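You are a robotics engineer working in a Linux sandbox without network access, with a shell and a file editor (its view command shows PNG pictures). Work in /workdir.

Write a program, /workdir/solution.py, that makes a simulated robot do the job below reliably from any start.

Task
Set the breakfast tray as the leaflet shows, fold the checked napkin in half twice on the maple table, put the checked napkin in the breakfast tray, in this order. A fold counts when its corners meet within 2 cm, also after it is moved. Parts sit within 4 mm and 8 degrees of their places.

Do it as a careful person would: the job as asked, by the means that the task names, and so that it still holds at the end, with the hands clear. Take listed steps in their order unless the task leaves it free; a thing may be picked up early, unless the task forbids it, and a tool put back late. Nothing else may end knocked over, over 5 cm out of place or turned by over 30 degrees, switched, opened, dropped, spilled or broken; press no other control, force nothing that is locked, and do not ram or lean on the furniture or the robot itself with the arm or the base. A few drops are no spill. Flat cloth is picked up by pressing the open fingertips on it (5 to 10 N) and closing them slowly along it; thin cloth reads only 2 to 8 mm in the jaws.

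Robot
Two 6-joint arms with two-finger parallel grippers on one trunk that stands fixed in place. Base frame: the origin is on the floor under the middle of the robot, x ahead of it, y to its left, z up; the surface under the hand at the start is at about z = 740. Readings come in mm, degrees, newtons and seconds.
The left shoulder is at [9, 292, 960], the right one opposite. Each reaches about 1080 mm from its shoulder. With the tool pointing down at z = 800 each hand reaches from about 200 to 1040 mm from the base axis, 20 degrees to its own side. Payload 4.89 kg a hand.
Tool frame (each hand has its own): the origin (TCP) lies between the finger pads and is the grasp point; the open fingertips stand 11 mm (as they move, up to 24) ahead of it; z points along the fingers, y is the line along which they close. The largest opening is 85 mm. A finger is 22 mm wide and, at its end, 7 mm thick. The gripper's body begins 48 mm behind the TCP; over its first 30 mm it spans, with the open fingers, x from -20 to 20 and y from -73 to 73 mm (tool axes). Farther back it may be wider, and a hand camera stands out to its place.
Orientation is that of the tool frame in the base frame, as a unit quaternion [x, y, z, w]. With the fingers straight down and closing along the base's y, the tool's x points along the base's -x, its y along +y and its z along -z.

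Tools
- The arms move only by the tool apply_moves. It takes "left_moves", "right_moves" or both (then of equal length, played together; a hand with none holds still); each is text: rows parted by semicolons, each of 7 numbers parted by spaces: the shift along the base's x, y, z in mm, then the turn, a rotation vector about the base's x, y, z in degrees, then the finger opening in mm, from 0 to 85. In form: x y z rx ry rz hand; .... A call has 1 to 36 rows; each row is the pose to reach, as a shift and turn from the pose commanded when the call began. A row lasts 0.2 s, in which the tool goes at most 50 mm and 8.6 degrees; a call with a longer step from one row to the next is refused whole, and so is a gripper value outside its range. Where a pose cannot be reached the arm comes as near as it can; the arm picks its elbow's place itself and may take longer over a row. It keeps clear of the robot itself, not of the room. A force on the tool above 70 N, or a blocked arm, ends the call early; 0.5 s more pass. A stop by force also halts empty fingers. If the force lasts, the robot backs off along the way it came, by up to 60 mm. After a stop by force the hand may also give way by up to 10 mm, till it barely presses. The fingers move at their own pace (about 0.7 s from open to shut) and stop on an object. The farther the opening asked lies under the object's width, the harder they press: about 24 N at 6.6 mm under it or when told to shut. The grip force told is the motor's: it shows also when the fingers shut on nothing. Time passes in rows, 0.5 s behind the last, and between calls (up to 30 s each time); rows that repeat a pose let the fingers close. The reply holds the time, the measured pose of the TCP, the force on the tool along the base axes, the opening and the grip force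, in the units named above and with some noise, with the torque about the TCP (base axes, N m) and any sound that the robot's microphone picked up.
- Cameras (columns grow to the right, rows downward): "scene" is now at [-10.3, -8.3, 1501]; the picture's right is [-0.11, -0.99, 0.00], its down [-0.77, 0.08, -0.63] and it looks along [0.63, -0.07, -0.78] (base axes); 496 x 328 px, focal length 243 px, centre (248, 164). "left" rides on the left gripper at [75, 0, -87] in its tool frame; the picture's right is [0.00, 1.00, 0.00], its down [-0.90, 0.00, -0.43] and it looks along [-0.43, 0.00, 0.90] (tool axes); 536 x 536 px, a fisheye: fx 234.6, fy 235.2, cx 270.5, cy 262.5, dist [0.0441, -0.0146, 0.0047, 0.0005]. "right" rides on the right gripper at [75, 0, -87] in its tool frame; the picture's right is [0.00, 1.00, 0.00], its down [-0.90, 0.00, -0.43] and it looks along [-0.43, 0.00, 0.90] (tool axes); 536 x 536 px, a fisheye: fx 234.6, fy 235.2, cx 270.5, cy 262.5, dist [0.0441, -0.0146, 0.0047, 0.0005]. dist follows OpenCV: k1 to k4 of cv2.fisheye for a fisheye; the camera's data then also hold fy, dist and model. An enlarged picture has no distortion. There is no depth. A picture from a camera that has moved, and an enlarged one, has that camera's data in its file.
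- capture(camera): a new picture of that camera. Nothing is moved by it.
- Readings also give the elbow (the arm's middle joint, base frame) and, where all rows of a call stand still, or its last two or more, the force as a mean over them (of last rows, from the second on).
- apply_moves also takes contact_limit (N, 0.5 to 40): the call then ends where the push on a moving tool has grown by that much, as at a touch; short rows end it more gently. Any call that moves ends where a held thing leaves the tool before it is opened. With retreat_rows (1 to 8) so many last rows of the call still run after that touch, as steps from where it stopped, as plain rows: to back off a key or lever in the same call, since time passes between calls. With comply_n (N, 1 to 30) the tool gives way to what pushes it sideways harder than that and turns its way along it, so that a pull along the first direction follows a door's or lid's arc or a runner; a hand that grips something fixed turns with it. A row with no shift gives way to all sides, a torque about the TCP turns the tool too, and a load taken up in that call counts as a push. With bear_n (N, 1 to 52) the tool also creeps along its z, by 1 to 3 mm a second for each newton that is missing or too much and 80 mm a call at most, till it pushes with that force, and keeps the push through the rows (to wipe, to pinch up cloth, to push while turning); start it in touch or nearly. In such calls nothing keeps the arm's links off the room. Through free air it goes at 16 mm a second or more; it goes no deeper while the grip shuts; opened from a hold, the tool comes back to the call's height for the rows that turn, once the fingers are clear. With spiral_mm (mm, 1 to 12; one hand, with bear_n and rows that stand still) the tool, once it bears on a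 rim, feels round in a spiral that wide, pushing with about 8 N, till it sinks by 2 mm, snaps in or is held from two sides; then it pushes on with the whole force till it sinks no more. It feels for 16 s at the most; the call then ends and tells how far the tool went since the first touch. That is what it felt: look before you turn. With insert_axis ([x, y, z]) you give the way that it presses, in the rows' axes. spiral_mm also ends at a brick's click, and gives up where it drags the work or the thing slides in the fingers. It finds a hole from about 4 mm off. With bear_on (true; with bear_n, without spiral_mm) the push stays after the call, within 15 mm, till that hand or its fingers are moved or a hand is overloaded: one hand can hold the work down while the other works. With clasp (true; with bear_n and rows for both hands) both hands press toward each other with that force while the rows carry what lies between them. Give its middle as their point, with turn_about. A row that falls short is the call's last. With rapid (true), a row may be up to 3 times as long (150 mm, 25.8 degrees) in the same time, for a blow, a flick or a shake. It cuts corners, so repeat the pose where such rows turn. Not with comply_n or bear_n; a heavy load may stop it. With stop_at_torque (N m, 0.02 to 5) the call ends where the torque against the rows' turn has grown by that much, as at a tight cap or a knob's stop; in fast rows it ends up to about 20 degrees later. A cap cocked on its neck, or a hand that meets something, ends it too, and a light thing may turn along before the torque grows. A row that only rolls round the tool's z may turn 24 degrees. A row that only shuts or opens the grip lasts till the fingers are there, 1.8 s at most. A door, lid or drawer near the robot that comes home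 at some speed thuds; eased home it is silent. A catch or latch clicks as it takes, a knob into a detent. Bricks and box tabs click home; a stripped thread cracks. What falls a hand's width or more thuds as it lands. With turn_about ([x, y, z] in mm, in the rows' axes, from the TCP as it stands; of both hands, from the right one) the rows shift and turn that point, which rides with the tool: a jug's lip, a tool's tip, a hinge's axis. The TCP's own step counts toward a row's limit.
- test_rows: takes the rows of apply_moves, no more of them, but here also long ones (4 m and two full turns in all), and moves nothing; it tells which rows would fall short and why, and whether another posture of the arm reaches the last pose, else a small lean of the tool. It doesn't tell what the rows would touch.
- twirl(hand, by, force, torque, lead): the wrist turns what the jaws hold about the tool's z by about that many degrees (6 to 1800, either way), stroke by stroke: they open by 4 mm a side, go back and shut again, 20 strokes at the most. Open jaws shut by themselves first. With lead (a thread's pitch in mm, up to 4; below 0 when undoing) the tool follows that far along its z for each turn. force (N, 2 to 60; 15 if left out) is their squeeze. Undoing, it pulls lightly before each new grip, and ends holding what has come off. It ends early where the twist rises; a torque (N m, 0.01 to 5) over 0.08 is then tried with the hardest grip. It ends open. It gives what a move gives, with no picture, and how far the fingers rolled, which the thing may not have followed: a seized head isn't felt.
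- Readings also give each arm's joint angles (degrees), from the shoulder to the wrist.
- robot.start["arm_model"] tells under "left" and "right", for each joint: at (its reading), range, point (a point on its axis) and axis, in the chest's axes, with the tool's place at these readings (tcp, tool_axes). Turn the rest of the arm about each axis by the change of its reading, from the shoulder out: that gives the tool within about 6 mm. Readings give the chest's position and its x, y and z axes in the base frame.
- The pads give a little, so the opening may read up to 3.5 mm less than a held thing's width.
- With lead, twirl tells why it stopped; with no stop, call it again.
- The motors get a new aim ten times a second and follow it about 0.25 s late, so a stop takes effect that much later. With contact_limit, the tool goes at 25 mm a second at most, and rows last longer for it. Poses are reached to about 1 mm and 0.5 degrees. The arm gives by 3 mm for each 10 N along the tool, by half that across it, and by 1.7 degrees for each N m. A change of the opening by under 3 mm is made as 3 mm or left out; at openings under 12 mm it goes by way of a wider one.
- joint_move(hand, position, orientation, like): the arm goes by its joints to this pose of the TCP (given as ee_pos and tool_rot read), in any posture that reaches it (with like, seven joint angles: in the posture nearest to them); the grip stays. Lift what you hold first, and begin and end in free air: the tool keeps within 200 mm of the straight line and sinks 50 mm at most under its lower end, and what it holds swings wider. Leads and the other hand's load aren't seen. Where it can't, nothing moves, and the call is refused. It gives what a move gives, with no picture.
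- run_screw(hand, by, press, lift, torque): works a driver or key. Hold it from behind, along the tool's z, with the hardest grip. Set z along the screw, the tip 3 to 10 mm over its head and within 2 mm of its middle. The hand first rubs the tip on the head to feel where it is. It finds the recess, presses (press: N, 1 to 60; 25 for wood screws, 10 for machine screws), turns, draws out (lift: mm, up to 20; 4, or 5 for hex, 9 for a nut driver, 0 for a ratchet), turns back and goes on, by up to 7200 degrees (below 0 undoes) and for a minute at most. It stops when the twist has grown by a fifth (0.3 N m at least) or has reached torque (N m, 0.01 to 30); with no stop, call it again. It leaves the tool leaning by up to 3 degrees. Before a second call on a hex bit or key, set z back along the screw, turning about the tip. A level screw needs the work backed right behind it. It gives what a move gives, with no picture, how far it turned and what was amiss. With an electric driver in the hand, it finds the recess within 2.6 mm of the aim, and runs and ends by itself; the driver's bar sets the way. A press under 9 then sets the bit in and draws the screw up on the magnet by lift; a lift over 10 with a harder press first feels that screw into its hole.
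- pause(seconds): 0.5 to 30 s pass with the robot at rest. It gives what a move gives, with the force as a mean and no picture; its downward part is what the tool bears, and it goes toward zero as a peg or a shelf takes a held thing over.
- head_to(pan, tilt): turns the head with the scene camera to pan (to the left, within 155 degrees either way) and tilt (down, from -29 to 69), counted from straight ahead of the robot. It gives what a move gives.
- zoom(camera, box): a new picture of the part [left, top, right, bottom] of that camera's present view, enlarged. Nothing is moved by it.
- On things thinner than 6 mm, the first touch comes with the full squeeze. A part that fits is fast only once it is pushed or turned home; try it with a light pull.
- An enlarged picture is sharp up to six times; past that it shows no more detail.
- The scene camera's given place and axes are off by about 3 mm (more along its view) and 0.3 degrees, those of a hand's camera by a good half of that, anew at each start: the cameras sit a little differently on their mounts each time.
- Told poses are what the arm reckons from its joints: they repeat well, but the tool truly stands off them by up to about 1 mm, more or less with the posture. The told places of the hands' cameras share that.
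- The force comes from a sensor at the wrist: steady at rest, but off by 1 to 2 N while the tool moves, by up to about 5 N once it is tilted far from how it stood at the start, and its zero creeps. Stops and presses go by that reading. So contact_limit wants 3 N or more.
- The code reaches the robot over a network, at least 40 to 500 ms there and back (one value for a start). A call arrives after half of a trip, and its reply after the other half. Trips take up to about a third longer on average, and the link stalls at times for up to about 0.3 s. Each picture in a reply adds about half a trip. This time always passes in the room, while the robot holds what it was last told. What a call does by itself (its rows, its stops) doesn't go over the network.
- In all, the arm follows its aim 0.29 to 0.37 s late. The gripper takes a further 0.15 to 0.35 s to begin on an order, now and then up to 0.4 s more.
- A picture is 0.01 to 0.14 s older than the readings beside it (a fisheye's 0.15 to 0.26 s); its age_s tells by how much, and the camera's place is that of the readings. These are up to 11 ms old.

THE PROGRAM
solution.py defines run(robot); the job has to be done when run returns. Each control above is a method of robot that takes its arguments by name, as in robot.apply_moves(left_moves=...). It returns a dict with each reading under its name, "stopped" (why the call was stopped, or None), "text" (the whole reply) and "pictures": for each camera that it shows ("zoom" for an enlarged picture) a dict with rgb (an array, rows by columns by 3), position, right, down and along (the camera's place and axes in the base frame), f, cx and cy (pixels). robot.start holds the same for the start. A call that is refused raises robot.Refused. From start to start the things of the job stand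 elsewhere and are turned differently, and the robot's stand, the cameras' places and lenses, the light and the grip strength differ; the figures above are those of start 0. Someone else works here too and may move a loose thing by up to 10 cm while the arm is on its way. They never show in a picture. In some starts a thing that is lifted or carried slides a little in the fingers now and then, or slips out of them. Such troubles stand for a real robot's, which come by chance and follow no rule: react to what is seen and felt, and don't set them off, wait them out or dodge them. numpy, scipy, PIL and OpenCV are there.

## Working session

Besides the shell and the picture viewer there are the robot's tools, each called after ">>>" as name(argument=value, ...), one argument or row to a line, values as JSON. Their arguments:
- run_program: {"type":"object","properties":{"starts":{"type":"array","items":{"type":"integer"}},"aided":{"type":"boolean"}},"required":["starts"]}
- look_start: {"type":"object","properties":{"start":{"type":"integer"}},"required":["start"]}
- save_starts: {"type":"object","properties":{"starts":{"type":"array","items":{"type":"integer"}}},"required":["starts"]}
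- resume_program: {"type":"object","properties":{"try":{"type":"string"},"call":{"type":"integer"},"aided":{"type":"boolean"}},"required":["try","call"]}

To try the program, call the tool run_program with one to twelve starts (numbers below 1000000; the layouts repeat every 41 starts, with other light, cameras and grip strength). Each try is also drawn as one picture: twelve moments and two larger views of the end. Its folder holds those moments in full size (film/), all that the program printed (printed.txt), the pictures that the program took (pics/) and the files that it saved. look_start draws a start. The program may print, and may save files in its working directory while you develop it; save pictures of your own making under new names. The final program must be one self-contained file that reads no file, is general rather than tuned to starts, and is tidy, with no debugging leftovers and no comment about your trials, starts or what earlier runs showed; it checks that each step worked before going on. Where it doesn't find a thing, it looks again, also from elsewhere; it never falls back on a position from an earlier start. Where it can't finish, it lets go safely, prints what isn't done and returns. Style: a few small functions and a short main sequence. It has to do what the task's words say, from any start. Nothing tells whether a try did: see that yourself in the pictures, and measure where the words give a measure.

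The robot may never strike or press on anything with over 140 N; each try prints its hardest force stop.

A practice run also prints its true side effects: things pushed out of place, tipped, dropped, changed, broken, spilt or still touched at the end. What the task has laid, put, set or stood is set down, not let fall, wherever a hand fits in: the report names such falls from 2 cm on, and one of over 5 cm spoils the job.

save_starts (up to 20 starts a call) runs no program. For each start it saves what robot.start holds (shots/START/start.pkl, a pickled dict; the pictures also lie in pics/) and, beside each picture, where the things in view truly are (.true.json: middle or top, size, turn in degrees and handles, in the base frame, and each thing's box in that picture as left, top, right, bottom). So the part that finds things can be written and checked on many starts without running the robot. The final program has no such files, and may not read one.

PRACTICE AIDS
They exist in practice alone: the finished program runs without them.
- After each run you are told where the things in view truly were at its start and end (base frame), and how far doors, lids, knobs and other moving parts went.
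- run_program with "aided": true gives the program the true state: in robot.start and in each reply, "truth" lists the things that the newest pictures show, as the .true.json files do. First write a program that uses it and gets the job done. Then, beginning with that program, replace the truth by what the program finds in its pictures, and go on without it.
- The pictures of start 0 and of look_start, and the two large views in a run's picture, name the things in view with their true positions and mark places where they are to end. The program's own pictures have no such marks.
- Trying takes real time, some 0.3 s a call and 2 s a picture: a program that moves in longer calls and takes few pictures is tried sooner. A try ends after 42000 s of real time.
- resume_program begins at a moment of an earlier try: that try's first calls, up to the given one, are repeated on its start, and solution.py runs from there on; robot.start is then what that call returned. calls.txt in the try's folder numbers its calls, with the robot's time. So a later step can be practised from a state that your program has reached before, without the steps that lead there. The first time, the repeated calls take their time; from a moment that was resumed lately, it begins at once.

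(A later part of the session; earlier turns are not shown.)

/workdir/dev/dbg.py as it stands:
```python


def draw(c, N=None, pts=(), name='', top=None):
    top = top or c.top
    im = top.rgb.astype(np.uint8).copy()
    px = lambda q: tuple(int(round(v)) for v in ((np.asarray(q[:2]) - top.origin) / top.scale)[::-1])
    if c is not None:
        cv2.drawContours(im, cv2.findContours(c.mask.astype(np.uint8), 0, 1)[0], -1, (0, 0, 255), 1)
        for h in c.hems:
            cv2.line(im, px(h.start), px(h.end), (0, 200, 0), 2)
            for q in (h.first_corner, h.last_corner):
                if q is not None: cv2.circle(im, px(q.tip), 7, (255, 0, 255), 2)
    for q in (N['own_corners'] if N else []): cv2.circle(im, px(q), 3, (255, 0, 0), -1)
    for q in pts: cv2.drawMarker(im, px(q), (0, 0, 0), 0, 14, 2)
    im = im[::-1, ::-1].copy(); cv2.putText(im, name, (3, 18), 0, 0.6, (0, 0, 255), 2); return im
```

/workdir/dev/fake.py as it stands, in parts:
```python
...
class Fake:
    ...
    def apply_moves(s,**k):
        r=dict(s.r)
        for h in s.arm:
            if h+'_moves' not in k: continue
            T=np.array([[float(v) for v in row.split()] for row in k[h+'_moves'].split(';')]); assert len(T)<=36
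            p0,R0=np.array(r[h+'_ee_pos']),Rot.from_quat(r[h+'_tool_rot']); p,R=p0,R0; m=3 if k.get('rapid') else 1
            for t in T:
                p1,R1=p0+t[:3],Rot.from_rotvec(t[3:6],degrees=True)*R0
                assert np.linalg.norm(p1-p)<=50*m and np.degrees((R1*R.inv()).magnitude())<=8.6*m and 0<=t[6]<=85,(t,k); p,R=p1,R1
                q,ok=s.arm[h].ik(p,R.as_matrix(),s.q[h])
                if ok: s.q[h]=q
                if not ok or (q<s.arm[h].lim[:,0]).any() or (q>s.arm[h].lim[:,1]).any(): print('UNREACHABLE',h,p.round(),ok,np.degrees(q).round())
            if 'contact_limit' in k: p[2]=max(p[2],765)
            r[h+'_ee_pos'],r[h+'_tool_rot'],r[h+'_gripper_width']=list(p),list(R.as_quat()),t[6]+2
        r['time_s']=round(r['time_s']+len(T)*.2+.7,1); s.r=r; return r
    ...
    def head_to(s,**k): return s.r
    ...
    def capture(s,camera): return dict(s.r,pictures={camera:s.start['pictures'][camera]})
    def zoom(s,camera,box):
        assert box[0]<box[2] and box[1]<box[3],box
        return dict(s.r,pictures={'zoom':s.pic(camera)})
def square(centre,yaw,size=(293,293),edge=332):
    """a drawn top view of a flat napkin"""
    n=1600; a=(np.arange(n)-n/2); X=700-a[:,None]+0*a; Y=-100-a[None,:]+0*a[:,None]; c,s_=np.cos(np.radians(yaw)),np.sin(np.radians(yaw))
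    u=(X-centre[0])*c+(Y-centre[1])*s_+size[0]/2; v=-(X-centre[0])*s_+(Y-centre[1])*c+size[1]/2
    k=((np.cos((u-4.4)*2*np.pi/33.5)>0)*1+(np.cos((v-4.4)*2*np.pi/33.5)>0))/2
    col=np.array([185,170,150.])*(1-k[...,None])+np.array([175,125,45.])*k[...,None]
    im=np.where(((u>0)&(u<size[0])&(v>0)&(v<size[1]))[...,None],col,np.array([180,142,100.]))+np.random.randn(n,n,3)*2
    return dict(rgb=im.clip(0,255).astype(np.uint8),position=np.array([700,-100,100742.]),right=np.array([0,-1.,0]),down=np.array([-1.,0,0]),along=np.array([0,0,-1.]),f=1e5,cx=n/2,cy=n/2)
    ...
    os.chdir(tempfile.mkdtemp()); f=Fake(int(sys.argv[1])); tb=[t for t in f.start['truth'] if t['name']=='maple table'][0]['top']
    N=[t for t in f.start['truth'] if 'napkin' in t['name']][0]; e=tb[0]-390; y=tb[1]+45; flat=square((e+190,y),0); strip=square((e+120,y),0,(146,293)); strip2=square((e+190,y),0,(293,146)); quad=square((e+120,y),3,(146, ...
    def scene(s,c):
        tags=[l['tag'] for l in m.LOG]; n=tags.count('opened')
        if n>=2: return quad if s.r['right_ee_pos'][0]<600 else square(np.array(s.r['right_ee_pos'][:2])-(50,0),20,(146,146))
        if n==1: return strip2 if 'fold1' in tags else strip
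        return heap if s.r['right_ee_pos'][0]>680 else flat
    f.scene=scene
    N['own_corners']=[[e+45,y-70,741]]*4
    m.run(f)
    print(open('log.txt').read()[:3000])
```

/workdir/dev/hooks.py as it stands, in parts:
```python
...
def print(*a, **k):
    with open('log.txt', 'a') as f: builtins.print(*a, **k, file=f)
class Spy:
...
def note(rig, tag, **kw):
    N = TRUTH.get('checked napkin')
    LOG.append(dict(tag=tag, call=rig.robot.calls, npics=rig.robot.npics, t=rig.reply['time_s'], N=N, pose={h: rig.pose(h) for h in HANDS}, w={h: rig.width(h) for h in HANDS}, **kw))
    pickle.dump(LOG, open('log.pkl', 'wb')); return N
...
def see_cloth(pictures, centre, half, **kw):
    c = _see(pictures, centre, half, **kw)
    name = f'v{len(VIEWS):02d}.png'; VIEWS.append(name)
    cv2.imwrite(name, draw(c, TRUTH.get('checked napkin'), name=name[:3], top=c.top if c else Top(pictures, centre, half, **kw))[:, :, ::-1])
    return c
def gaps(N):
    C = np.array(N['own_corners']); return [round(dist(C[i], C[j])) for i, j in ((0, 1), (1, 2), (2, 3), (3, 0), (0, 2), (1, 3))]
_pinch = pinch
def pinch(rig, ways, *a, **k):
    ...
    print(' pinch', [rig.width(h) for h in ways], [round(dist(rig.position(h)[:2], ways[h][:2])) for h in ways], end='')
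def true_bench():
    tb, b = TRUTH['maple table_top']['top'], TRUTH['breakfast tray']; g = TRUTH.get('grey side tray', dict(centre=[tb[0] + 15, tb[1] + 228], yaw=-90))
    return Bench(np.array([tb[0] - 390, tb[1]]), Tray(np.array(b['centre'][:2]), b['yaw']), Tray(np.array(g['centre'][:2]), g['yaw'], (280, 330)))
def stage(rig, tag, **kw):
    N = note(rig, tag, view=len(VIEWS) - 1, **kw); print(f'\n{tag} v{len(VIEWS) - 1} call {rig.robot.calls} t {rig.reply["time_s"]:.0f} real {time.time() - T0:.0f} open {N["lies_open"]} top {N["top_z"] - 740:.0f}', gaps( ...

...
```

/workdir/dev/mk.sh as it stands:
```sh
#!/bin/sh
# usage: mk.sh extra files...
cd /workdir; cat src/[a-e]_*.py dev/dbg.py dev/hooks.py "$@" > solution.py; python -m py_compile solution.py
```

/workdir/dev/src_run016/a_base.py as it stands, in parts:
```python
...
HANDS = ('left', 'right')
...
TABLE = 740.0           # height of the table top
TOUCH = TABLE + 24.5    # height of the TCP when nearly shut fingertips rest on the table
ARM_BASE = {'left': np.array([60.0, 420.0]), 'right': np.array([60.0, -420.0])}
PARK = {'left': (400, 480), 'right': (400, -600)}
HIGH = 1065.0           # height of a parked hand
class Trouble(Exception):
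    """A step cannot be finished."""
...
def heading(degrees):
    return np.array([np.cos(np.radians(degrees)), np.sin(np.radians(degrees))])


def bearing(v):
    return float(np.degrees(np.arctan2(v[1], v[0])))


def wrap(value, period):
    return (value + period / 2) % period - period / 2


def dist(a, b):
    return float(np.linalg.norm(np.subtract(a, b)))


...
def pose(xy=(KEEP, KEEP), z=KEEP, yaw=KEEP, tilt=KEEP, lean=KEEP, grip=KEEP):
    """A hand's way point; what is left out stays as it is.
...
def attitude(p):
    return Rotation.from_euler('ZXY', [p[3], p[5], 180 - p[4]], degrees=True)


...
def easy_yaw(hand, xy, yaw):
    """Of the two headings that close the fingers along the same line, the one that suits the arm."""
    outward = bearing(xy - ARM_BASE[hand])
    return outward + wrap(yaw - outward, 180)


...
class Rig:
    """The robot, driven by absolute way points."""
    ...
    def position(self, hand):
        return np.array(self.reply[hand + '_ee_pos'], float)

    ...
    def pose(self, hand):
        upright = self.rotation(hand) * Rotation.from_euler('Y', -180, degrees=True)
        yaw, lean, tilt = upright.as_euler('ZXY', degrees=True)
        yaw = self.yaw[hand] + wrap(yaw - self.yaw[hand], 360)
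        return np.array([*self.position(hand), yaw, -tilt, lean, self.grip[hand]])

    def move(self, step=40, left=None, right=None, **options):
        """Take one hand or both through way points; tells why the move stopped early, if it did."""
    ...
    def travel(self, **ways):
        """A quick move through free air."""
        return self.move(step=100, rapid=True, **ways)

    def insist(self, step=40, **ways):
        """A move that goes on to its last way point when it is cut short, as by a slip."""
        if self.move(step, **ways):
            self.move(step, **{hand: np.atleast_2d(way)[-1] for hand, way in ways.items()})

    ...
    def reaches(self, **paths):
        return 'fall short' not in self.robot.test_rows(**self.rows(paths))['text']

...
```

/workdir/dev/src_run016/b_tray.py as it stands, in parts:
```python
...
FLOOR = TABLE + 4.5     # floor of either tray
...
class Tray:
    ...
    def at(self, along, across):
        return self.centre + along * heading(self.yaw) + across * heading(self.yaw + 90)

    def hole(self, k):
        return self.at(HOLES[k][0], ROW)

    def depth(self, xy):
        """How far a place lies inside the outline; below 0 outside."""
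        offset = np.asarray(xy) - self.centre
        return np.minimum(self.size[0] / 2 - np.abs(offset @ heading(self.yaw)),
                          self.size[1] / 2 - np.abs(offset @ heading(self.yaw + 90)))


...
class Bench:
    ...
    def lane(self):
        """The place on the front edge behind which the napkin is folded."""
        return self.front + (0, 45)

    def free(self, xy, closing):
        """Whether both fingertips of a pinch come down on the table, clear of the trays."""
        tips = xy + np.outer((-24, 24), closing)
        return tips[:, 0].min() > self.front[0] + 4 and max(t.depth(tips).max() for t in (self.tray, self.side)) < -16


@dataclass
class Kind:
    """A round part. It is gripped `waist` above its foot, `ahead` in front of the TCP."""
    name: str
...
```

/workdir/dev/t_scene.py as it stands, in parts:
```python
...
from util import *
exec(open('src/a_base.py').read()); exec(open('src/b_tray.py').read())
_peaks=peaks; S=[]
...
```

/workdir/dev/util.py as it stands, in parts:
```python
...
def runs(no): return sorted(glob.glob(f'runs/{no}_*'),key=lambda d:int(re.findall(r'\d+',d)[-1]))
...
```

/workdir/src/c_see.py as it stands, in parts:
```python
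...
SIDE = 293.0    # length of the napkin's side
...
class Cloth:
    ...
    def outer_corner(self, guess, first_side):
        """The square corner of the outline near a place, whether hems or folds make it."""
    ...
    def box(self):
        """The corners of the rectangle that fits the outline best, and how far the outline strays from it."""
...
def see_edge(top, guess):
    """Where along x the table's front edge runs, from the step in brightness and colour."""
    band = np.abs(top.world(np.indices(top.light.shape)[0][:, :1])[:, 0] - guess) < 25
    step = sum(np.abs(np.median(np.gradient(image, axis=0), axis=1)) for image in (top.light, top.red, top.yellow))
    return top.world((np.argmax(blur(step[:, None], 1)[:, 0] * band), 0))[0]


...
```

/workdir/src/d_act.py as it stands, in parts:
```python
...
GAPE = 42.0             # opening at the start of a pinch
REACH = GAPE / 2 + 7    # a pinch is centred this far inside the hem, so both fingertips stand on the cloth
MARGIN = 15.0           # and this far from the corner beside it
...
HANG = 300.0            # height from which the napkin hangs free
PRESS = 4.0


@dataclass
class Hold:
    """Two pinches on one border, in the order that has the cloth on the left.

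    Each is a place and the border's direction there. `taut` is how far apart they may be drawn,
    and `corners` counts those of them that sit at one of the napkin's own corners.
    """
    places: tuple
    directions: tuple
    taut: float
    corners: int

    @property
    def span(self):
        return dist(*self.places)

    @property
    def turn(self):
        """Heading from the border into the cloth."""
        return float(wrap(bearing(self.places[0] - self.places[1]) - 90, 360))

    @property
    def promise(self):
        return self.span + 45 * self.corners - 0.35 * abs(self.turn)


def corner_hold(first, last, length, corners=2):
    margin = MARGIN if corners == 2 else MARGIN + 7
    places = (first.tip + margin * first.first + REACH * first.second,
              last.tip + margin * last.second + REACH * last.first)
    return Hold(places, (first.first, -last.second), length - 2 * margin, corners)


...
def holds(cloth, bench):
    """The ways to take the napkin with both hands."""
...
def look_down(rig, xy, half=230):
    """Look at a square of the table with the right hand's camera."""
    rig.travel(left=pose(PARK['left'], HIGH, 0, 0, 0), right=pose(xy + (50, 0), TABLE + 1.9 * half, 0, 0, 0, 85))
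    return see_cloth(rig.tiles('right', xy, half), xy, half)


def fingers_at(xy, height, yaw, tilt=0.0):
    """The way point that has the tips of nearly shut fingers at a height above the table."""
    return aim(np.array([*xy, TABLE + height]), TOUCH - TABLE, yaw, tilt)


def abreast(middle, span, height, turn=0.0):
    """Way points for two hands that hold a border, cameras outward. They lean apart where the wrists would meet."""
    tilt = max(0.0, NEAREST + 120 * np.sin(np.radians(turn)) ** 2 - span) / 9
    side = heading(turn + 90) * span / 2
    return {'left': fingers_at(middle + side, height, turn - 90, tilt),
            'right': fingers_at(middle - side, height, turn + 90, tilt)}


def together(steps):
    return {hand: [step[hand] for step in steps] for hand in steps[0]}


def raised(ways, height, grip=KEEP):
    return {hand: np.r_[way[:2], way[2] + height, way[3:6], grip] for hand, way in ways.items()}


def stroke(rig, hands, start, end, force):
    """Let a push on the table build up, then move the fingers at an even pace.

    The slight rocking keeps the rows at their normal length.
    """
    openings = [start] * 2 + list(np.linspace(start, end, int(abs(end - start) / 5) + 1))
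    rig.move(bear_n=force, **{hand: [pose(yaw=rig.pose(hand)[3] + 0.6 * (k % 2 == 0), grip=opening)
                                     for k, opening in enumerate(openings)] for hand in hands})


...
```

View /workdir/view/a.png

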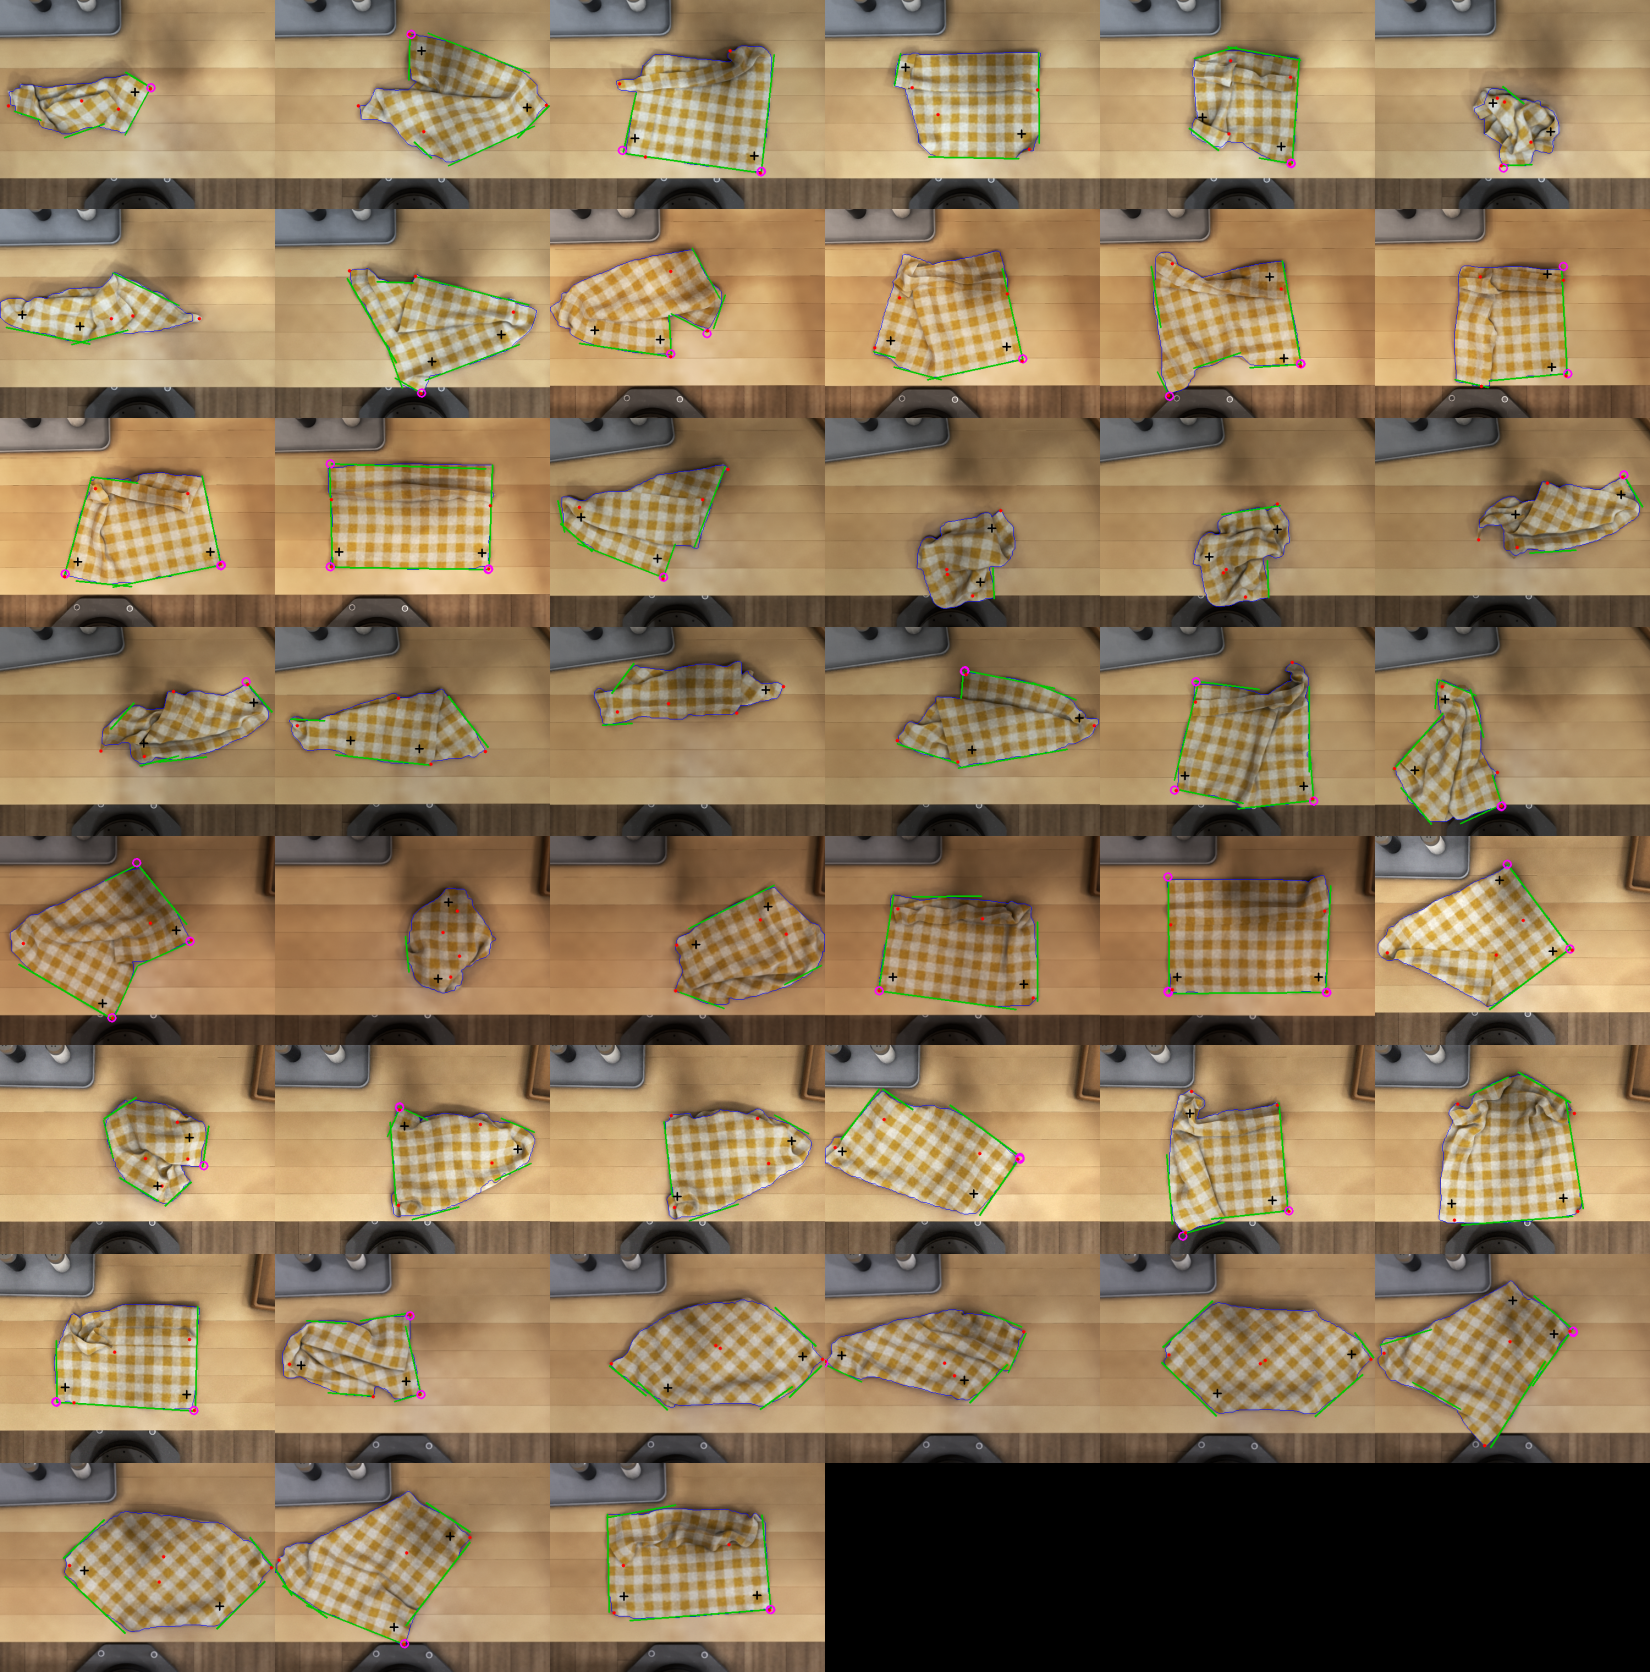

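```bash
cd /workdir && python - <<'E'
p='src/d_act.py'; s=open(p).read()
s=s.replace('''        return self.span + 45 * self.corners - 0.35 * abs(self.turn)
''','''        skew = max(abs(wrap(bearing(way) - self.turn - 90, 180)) for way in self.directions)
        return self.span + 45 * self.corners - 0.35 * abs(self.turn) - 3 * max(0.0, skew - 10)
''')
s=s.replace("PRESS = 4.0\n","PRESS = 4.0             # force with which fingertips smooth or slide the cloth\n")
a=s.index('def stroke(')
s=s[:a]+'''def stroke(rig, hands, start, end, force, shift=(0.0, 0.0)):
    """Let a push on the table build up, then move the fingers at an even pace while the hands shift.

    The slight rocking keeps the rows at their normal length.
    """
    shares = [0, 0, *np.linspace(0, 1, int(abs(end - start) / 5) + 1)]
    rig.move(bear_n=force, **{hand: [pose(rig.position(hand)[:2] + share * np.array(shift),
                                          yaw=rig.pose(hand)[3] + 0.6 * (k % 2 == 0), grip=start + share * (end - start))
                                     for k, share in enumerate(shares)] for hand in hands})


def pinch(rig, ways, clearance, force):
    """Press open fingertips on the cloth and close them."""
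    rig.move(**together([raised(ways, 45, GAPE), raised(ways, clearance)]))
    rig.move(contact_limit=4, **raised(ways, -12))
    stroke(rig, ways, GAPE, 0, force)


def unpinch(rig, hands, shift=(0.0, 0.0)):
    """Undo a pinch: the fingertips press lightly and draw the ridge flat as they open."""
    rig.move(contact_limit=3, **{hand: pose(z=TOUCH - 8) for hand in hands})
    stroke(rig, hands, 0, GAPE, PRESS, shift)
    rig.move(step=30, **{hand: pose(z=TOUCH + 70) for hand in hands})


def holding(rig):
    return [hand for hand in HANDS if rig.grip[hand] == 0 and rig.width(hand) > 0.8]


def grasp(rig, ways, clearance, thick=()):
    """Pinch till every hand feels cloth, and the hands named in `thick` two layers of it."""
    missed = ways
    for force in (7, 10, 10):
        pinch(rig, missed, clearance, force)
        missed = {hand: way for hand, way in missed.items() if rig.width(hand) < (3.2 if hand in thick else 0.8)}
        if not missed:
            return True
        unpinch(rig, missed)
    if holding(rig):
        unpinch(rig, holding(rig))
    return False


def trail_out(rig, lane, hand, side):
    """Trail the napkin along the table from the place that one hand holds; it starts on the given side."""
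    other = HANDS[hand == 'left']
    start, end = (lane + (130, y * side) for y in (210, -210))
    rig.insist(**{hand: pose(z=TOUCH + 300), other: [pose(z=HIGH, grip=85), pose(PARK[other], HIGH, 0, 0, 0)]})
    rig.insist(**{hand: [fingers_at(start, 350, 0), pose(), fingers_at(end, 10, 0)]})
    unpinch(rig, [hand])


def lift_by_tip(rig, lane, options):
    """Take the napkin at the best of some places with the right hand and trail it out behind the front edge."""
    if not options:
        raise Trouble('the napkin lies where the fingers cannot get at it')
    _, spot, inward = max(options, key=lambda option: option[0])
    yaw = easy_yaw('right', spot, bearing(inward) - 90)
    ways = {'right': fingers_at(spot, 0, yaw)}
    rig.travel(**raised(ways, 150, GAPE))
    if grasp(rig, ways, 25):
        trail_out(rig, lane, 'right', np.sign(inward @ heading(yaw + 90)))


def approach(rig, hold):
    """How both hands can stand over a hold, turned its way or the opposite way, and the way points to it."""
    middle = np.mean(hold.places, 0)
    for turn, order in ((hold.turn, (0, 1)), (wrap(hold.turn + 180, 360), (1, 0))):
        ways = abreast(middle, hold.span, 0, turn)
        for hand, k in zip(HANDS, order):
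            ways[hand][3] += wrap(bearing(hold.directions[k]) - ways[hand][3], 180)
        steps = [abreast(middle, 340, 220), abreast(middle, 290, 190, turn), raised(ways, 110, GAPE), ways]
        if abs(turn) < 105 and rig.reaches(**together(steps)):
            return turn, steps
    return None


def hoist(rig, lane, hold, turn):
    """Lift the napkin till it hangs and draw the hands apart till its border is taut; tells their distance."""
    start, end = np.mean(hold.places, 0), lane + (80, 0)
    span = hold.taut if hold.taut < hold.span + 10 else hold.span
    rig.insist(**together([abreast(start + k * (end - start), hold.span + k * (span - hold.span),
                                   130 + k * (HANG - 130), turn * (1 - k)) for k in np.linspace(0, 1, 5)]))
    if span < hold.taut and len(holding(rig)) == 2:
        if rig.move(step=2.5, contact_limit=4, **abreast(end, hold.taut, HANG)):
            return dist(rig.position('left'), rig.position('right')) - 6
    return hold.taut


def draw_on(rig, lane, span, depth):
    """Draw the lower half of the hanging napkin onto the table over the front edge, which smooths it."""
    rig.insist(**together([abreast(lane + (-10, 0), span, HANG), abreast(lane + (-10, 0), span, 185)]))
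    rig.insist(step=28, **together([abreast(lane + (x, 0), span, z) for x, z in ((140, 185), (depth, 105))]))


def lay_down(rig, lane, span):
    """Leave the held border on the napkin, well behind the one that lies in front."""
    rig.insist(step=30, **together([abreast(lane + (x, 0), span, z) for x, z in ((230, 100), (205, 50), (168, 14))]))
    rig.move(**{hand: pose(grip=GAPE) for hand in HANDS})
    rig.move(step=30, **{hand: pose(z=TOUCH + 90) for hand in HANDS})


def trailing_corners(rig, lane, span):
    """The two corners that lie on the table while the opposite border is held, the left one first."""
    corners = []
    for hand, side, first_side in (('left', 1, heading(-90)), ('right', -1, heading(0))):
        guess = lane + (50, side * (span / 2 + MARGIN))
        cloth = see_cloth([rig.zoom(hand, guess, 90)], guess, 90)
        corners.append(cloth and cloth.outer_corner(guess, first_side))
    return None if None in corners else [corner.tip for corner in corners]


def fold_over(rig, corners, span, slide):
    """Bring the held corners down on the lying ones and open the pinches, the outer fingertips by `slide`."""
    middle, turn = np.mean(corners, 0), bearing(corners[0] - corners[1]) - 90
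    inset = REACH - GAPE / 2 + slide
    rig.insist(step=20, **together([abreast(middle + x * heading(turn), span, z, turn)
                                    for x, z in ((120, 95), (60, 55), (inset, 25), (inset, 10))]))
    unpinch(rig, HANDS, (GAPE / 2 - slide) * heading(turn))


def swing(rig, lane, hold, stance, length, layers):
    """Lift the napkin by a hold and lay it out; if it hangs true from a border of that length, fold it in half.

    Of two layers the lower would not follow a fingertip that slides outward, so there that one stands still.
    """
    turn, steps = stance
    rig.travel(**together(steps[:-1]))
    if not grasp(rig, steps[-1], 10, ['right'] if layers == 2 else []):
        return False
    span = hoist(rig, lane, hold, turn)
    if len(holding(rig)) == 1:
        hand, = holding(rig)
        trail_out(rig, lane, hand, (1 if hand == 'left' else -1) * (1 if turn == hold.turn else -1))
    if len(holding(rig)) < 2:
        return False
    true = hold.corners == 2 and turn == hold.turn and span > hold.taut - 10
    draw_on(rig, lane, span, 210 if true else 230)
    corners = true and len(holding(rig)) == 2 and trailing_corners(rig, lane, span)
    if corners and abs(dist(*corners) - length) < 11:
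        fold_over(rig, corners, span, GAPE / 2 if layers == 1 else 0)
        return True
    lay_down(rig, lane, span)
    return False


def neat(cloth, length, width, slack):
    """The corners of the napkin if it lies as a rectangle of that size."""
    if cloth is None:
        return None
    corners, stray = cloth.box()
    sides = sorted(dist(corners[k].tip, corners[k + 1].tip) for k in range(2))
    return corners if max(abs(sides[1] - length), abs(sides[0] - width), stray - 3) < slack else None


def slide(rig, spot, yaw, path):
    """Press two fingertips on the folded napkin and slide it through places and headings of the hand."""
    ways = {'right': fingers_at(spot, 0, yaw)}
    rig.travel(**raised(ways, 90, 80))
    rig.move(**raised(ways, 14))
    rig.move(contact_limit=3, **raised(ways, -16))
    rig.move(step=14, bear_n=PRESS, right=[pose(spot), pose(spot)] + [pose(xy, yaw=turned) for xy, turned in path])
    rig.move(step=30, right=pose(z=TOUCH + 60))


def push_to_edge(rig, lane, corners):
    """Slide the folded napkin till its open corner, the near right one at first, is the near left one and juts out.

    Tells where that corner is, and where along x the edge runs.
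    """
    goal, turn = np.array([lane[0] + 73 - JUT, -230.0]), 90
    for _ in range(3):
        centre = np.mean([corner.tip for corner in corners], 0)
        skew = wrap(bearing(corners[0].first), 90)
        slide(rig, centre, skew + turn, [(np.array([min(centre[0], lane[0] + 85), centre[1]]), 0), (goal, 0)])
        cloth = look_down(rig, goal, 135)
        corners, turn = neat(cloth, SIDE / 2, SIDE / 2, 14), 0
        if not corners:
            break
        tip, edge = max((corner.tip for corner in corners), key=lambda xy: xy @ (-1, 1)), see_edge(cloth.top, lane[0])
        if abs(edge - tip[0] - JUT) < 6:
            return tip, edge
        goal[0] += edge - tip[0] - JUT
    return None


def under(xy, height, lean, opening):
    """The way point of the leaning right hand that has its lower fingertip at a place."""
    way = pose(xy, TABLE + height, SCOOP + 90, 0, -lean, opening)
    way[:3] -= attitude(way).apply([0, opening / 2, np.interp(opening, (0, 41, 60, 85), (24.5, 23.5, 20.5, 11))])
    return way


def take_corner(rig, tip, edge):
    """Grip all layers of the jutting corner by their faces and lift the napkin."""
    ahead = heading(SCOOP)
    spot = tip + ahead * (edge - 14 - tip[0]) / ahead[0]
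    for lean in (55, 50, 45, 40):
        steps = [under(spot, 110, 0, 75)] + [under(spot - back * ahead, z, lean, 75)
                                             for back, z in ((20, 50), (42, 10), (42, -30), (14, -36))]
        if rig.reaches(right=steps):
            break
    rig.travel(right=steps[:2])
    rig.move(step=25, right=steps[2:])
    for _ in range(3):
        rise = [under(spot, z, lean, opening) for z, opening in zip(np.linspace(-36, 6, 7), np.linspace(75, 33, 7))]
        if not rig.move(contact_limit=4, right=rise):
            break
        spot = spot - (5, 0)
    rig.move(right=[under(spot, 6, lean, opening) for opening in (22, 11, 0)])
    rig.insist(step=25, right=[under(spot + 25 * ahead, 70, 0.7 * lean, 0),
                               fingers_at(spot + 110 * ahead, 200, SCOOP + 90), pose(z=TOUCH + HANG)])
    return 'right' in holding(rig)


def lay_in_tray(rig, tray):
    """Trail the hanging napkin across the tray's floor, away from the block, and wipe the fingers off its corner."""
    centre, length, floor = tray.middle, SIDE / 2 ** 0.5 - 27, FLOOR - TABLE
    outward = bearing(centre - ARM_BASE['right'])
    back = min((heading(tray.yaw + a) for a in (45, 135)), key=lambda v: abs(wrap(bearing(v) + 90 - outward, 180)))
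    yaw, end = easy_yaw('right', centre, bearing(back) + 90), centre - 70 * back

    def above(share, height):
        return fingers_at(end + share * length * back, floor + height, yaw)

    rig.insist(step=30, right=[above(1.1, HANG), above(1.1, length + 15), pose(), pose()])
    rig.insist(step=20, right=[above(1.1, length), above(0.3, 0.25 * length), above(0, 9)])
    rig.move(right=pose(grip=16))
    rig.move(step=12, right=[above(-0.12, 11), above(-0.2, 30)])
    rig.move(right=pose(z=TOUCH + 120))
'''
s=s.replace("PRESS = 4.0 ","JUT = 34.0              # how far the folded napkin stands out over the table's edge to be gripped\nSCOOP = -50.0           # heading along which the fingers come at it there\nPRESS = 4.0 ")
open(p,'w').write(s)

p='src/b_tray.py'; s=open(p).read()
s=s.replace('''    def hole(self, k):''','''    @property
    def middle(self):
        """The middle of the free floor beside the block."""
        return self.at(0, -39)

    def hole(self, k):''')
s=s.replace("return self.front + (0, 45)","return np.array([self.front[0], max(self.front[1] + 45, -60)])")
a=s.index('    def free(self'); b=s.index('@dataclass\nclass Kind')
s=s[:a]+'''    def free(self, xy, closing):
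        """Whether both fingertips of a pinch come down on the table or on a tray's floor, clear of the rest."""
        tips = xy + np.outer((-24, 24), closing)
        depths = [tray.depth(tips) for tray in (self.tray, self.side)]
        return (tips[:, 0].min() > self.front[0] + 5 and all(d.max() < -16 or d.min() > 26 for d in depths)
                and min(dist(xy, self.tray.hole(k)) for k in range(4)) > 100)


'''+s[b:]
open(p,'w').write(s)
E
cat > src/e_napkin.py <<'E'


# ---------------------------------------------------------------- the napkin's steps

def fold_once(rig, bench, cloth, dice):
    """Spread the napkin further; if two of its corners can be held, fold it. Tells whether it was folded."""
    options = [(hold.promise + dice.uniform(0, 15), hold) for hold in holds(cloth, bench)]
    for promise, hold in sorted(options, key=lambda option: -option[0])[:8]:
        stance = promise > 95 and approach(rig, hold)
        if stance:
            return swing(rig, bench.lane, hold, stance, SIDE, 1)
    lift_by_tip(rig, bench.lane, [(promise + dice.uniform(0, 30), *rest) for promise, *rest in tips(cloth, bench)])
    return False


def fold_again(rig, lane):
    """Check the first fold and make the second; gives the corners of the square if both are neat."""
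    corners = neat(look_down(rig, lane + (115, 0), 190), SIDE, SIDE / 2, 7)
    if not corners:
        return None
    k = int(np.argmin([corner.first[0] for corner in corners]))
    far, near = corners[k], corners[(k + 1) % 4]
    width = dist(far.tip, near.tip)
    hold = corner_hold(far, near, width)
    stance = approach(rig, hold)
    if not stance or not swing(rig, lane, hold, stance, width, 2):
        return None
    return neat(look_down(rig, lane + (115, 0), 135), SIDE / 2 + 2, SIDE / 2, 9)


def stow(rig, bench, corners):
    """Carry the folded napkin to the tray; tells whether it lies neatly on the tray's floor."""
    jutting = push_to_edge(rig, bench.lane, corners)
    if not jutting or not take_corner(rig, *jutting):
        return False
    lay_in_tray(rig, bench.tray)
    corners = neat(look_down(rig, bench.tray.middle, 150), SIDE / 2 + 3, SIDE / 2, 14)
    return bool(corners) and min(bench.tray.depth(corner.tip) for corner in corners) > 0


def shake_out(rig, bench, cloth, dice):
    """Undo folds by lifting the napkin at a far tip, where its layers join."""
    lift_by_tip(rig, bench.lane, [(promise + spot[0] + dice.uniform(0, 60), spot, inward)
                                  for promise, spot, inward in tips(cloth, bench)])


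def fold_and_stow(rig, bench):
    """Go on spreading and folding till the napkin lies neatly in the tray."""
    dice, patience = np.random.default_rng(0), 6
    for _ in range(40):
        cloth = find_napkin(rig, bench)
        if not patience or dist(cloth.centre, bench.lane + (130, 0)) > 200:
            shake_out(rig, bench, cloth, dice)
            patience = 6
        elif fold_once(rig, bench, cloth, dice):
            corners = fold_again(rig, bench.lane)
            if corners and stow(rig, bench, corners):
                return
            patience = 0
        else:
            patience -= 1
    raise Trouble('the napkin is not folded twice and laid in the tray')
E
sed -i 's/tb\[0\] - 390, tb\[1\]/tb[0] - 400, tb[1]/' dev/hooks.py && python - <<'E'
p='/workdir/dev/hooks.py'; s=open(p).read()
a=s.index('_pinch = pinch'); b=s.index('def true_bench')
s=s[:a]+s[b:]
open(p,'w').write(s)
E
cat > dev/clothlog.py <<'E'
def spy(name, after, before=None):
    f = globals()[name]
    def g(*a, **k):
        if before: before(*a, **k)
        r = f(*a, **k); after(r, *a, **k); return r
    globals()[name] = g
def rel(origin): return (np.array(TRUTH['checked napkin']['own_corners']) - [*origin, 740]).round().astype(int).tolist()
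def widths(rig): return [rig.width(h) for h in HANDS]
def _look(r, rig, xy, half=230):
    stage(rig, 'look' if half > 200 else 'check')
    if r and half <= 200: C, stray = r.box(); print(' box', [round(dist(C[k].tip, C[k - 1].tip)) for k in range(2)], f'stray {stray:.0f}', rel(np.mean(TRUTH['checked napkin']['own_corners'], 0)[:2]), end='')
spy('look_down', _look)
spy('pinch', lambda r, rig, ways, *a: print(' pinch', [rig.width(h) for h in ways], end=''))
spy('hoist', lambda r, rig, lane, hold, turn: print(f' hold {hold.span:.0f}>{r:.0f}/{hold.taut:.0f} c{hold.corners} turn {hold.turn:.0f}/{turn:.0f} w', widths(rig), end=''))
spy('trail_out', lambda r, rig, lane, hand, side: print(' trail', hand, end=''))
spy('trailing_corners', lambda r, rig, lane, span: (stage(rig, 'half'), print(' seen', r and [(c - lane).round().tolist() for c in r], 'true', rel(lane), end='')))
spy('fold_over', lambda r, rig, corners, span, slide: print(' FOLD', slide, end=''))
spy('take_corner', lambda r, rig, tip, edge: (rig.zoom('scene', rig.position('right')[:2], 130, 940), note(rig, 'hang'), print(f' edge {edge - TRUTH["maple table_top"]["top"][0]:.0f} lifted', rig.width('right'), gaps(TRUTH['checked napkin']), end='')))
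spy('stow', lambda r, rig, bench, corners: print(' STOWED', r, 'off', (np.array(TRUTH['checked napkin']['centre'][:2]) - bench.tray.middle).round(), end=''))
spy('shake_out', lambda *a: None, lambda *a: print(' SHAKE', end=''))
E
cat > dev/e12.py <<'E'
class Enough(Exception): pass
def find_napkin(rig, bench):
    if rig.reply['time_s'] > 400: raise Enough
    rig.capture('scene'); xy = np.array(TRUTH['checked napkin']['centre'][:2])
    cloth = look_down(rig, bench.lane + (130, 0), 250) if dist(xy, bench.lane + (130, 0)) < 170 else look_down(rig, xy, 201)
    if cloth is None: raise Enough
    return cloth
_fold_over = fold_over
def fold_over(rig, corners, span, slide): return _fold_over(rig, corners, span, slide or VARIANT[0])
VARIANT = [0]
def run(robot):
    rig = Rig(Spy(robot)); seed = int(abs(rig.position('left')[0] * 10)); VARIANT[0] = 8 * (seed % 2)
    rig.travel(**{h: pose(PARK[h], HIGH, 0, 0, 0, 85) for h in HANDS}); robot.head_to(pan=-10, tilt=50); rig.capture('scene')
    bench = true_bench()
    try:
        lift_by_tip(rig, bench.lane, tips(find_napkin(rig, bench), bench))
        while rig.reply['time_s'] < 330: fold_and_stow(rig, bench); VARIANT[0] = 8 - VARIANT[0]
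    except (Enough, Trouble) as e: print('\nEND', repr(e))
E
dev/mk.sh dev/clothlog.py dev/e12.py && python - <<'E'
import re
p='/workdir/dev/fake.py'; s=open(p).read()
a=s.index("    def scene(s,c):"); b=s.index("    f.scene=scene")
s=s[:a]+'''    def scene(s,c):
        t=open('log.txt').read() if os.path.exists('log.txt') else ''; n=t.count('FOLD'); xy=np.array(s.r['right_ee_pos'][:2])
        if 'trail' in t: m.TRUTH['checked napkin']=dict(m.TRUTH['checked napkin'],centre=[e+130,y,741])
        if n>=2: return quad if t.count('check')<2 else square((e-10+73-34,-230),0,(146,146)) if xy[0]<600 else square(xy-(50,0),20,(146,146))
        if n==1: return strip2 if 'check' in t else strip
        return heap if xy[0]>680 else flat
'''+s[b:]
s=s.replace("y=tb[1]+45","y=max(tb[1]+45,-60)").replace("r[h+'_gripper_width']=list(p),list(R.as_quat()),t[6]+2","r[h+'_gripper_width']=list(p),list(R.as_quat()),t[6]+4")
s=s.replace("if 'contact_limit' in k: p[2]=max(p[2],765)","if 'contact_limit' in k and p[0]>340: p[2]=max(p[2],765)")
s=s.replace("m.run(f)","m.see_edge=lambda top,g: g; m.Spy.keep=lambda s,r,k=m.Spy.keep: m.TRUTH or k(s,r); m.run(f)")
open(p,'w').write(s)
E
timeout 500 python dev/fake.py 5 2>&1 | cut -c1-330 | head -30
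```

```text
look v0 call 8 t 4 real 3 open 0.22 top 66 [0, 0, 0, 0, 0, 0] pinch [np.float64(4.0)] trail right
look v1 call 23 t 27 real 3 open 0.22 top 66 [0, 0, 0, 0, 0, 0] SHAKE pinch [np.float64(4.0)] trail right
look v2 call 38 t 50 real 4 open 0.22 top 66 [0, 0, 0, 0, 0, 0] pinch [np.float64(4.0), np.float64(4.0)] hold 263>263/263 c2 turn -0/-0 w [np.float64(4.0), np.float64(4.0)]
half v4 call 48 t 65 real 4 open 0.22 top 66 [0, 0, 0, 0, 0, 0] seen [[54.0, 146.0], [54.0, -146.0]] true [[55, -70, 1], [55, -70, 1], [55, -70, 1], [55, -70, 1]] FOLD 21.0
check v5 call 57 t 75 real 5 open 0.22 top 66 [0, 0, 0, 0, 0, 0] box [291, 143] stray 1 [[0, 0, 1], [0, 0, 1], [0, 0, 1], [0, 0, 1]] pinch [np.float64(4.0), np.float64(4.0)] hold 113>113/113 c2 turn -90/-90 w [np.float64(4.0), np.float64(4.0)]
half v7 call 67 t 93 real 5 open 0.22 top 66 [0, 0, 0, 0, 0, 0] seen [[54.0, 72.0], [54.0, -73.0]] true [[55, -70, 1], [55, -70, 1], [55, -70, 1], [55, -70, 1]] FOLD 0
check v8 call 76 t 103 real 5 open 0.22 top 66 [0, 0, 0, 0, 0, 0] box [144, 144] stray 1 [[0, 0, 1], [0, 0, 1], [0, 0, 1], [0, 0, 1]]
check v9 call 86 t 117 real 8 open 0.22 top 66 [0, 0, 0, 0, 0, 0] box [143, 143] stray 1 [[0, 0, 1], [0, 0, 1], [0, 0, 1], [0, 0, 1]] edge -400 lifted 4.0 [0, 0, 0, 0, 0, 0]
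check v10 call 103 t 141 real 9 open 0.22 top 66 [0, 0, 0, 0, 0, 0] box [145, 145] stray 1 [[0, 0, 1], [0, 0, 1], [0, 0, 1], [0, 0, 1]] STOWED True off [-180.  338.]
look v11 call 109 t 143 real 11 open 0.22 top 66 [0, 0, 0, 0, 0, 0] SHAKE pinch [np.float64(4.0)] trail right
look v12 call 124 t 164 real 13 open 0.22 top 66 [0, 0, 0, 0, 0, 0] SHAKE pinch [np.float64(4.0)] trail right
look v13 call 139 t 187 real 15 open 0.22 top 66 [0, 0, 0, 0, 0, 0] SHAKE pinch [np.float64(4.0)] trail right
look v14 call 154 t 209 real 17 open 0.22 top 66 [0, 0, 0, 0, 0, 0] SHAKE pinch [np.float64(4.0)] trail right
look v15 call 169 t 232 real 19 open 0.22 top 66 [0, 0, 0, 0, 0, 0] SHAKE pinch [np.float64(4.0)] trail right
look v16 call 184 t 256 real 21 open 0.22 top 66 [0, 0, 0, 0, 0, 0] SHAKE pinch [np.float64(4.0)] trail right
look v17 call 199 t 279 real 23 open 0.22 top 66 [0, 0, 0, 0, 0, 0] SHAKE pinch [np.float64(4.0)] trail right
look v18 call 214 t 301 real 25 open 0.22 top 66 [0, 0, 0, 0, 0, 0] SHAKE pinch [np.float64(4.0)] trail right
look v19 call 229 t 325 real 27 open 0.22 top 66 [0, 0, 0, 0, 0, 0] SHAKE pinch [np.float64(4.0)] trail right
look v20 call 244 t 348 real 29 open 0.22 top 66 [0, 0, 0, 0, 0, 0] SHAKE pinch [np.float64(4.0)] trail right
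look v21 call 259 t 370 real 31 open 0.22 top 66 [0, 0, 0, 0, 0, 0] SHAKE pinch [np.float64(4.0)] trail right
look v22 call 274 t 393 real 33 open 0.22 top 66 [0, 0, 0, 0, 0, 0] SHAKE pinch [np.float64(4.0)] trail right
END Enough()
```

```bash
cd /workdir && sed -i "s/rig.grip\[hand\] == 0 and/rig.grip[hand] < 1 and/; s/left=pose(PARK\['left'\], HIGH, 0, 0, 0), right=pose(xy/left=pose(PARK['left'], HIGH, 0, 0, 0, 85), right=pose(xy/" src/d_act.py && dev/mk.sh dev/clothlog.py dev/e12.py
```

```text
(no output)
```

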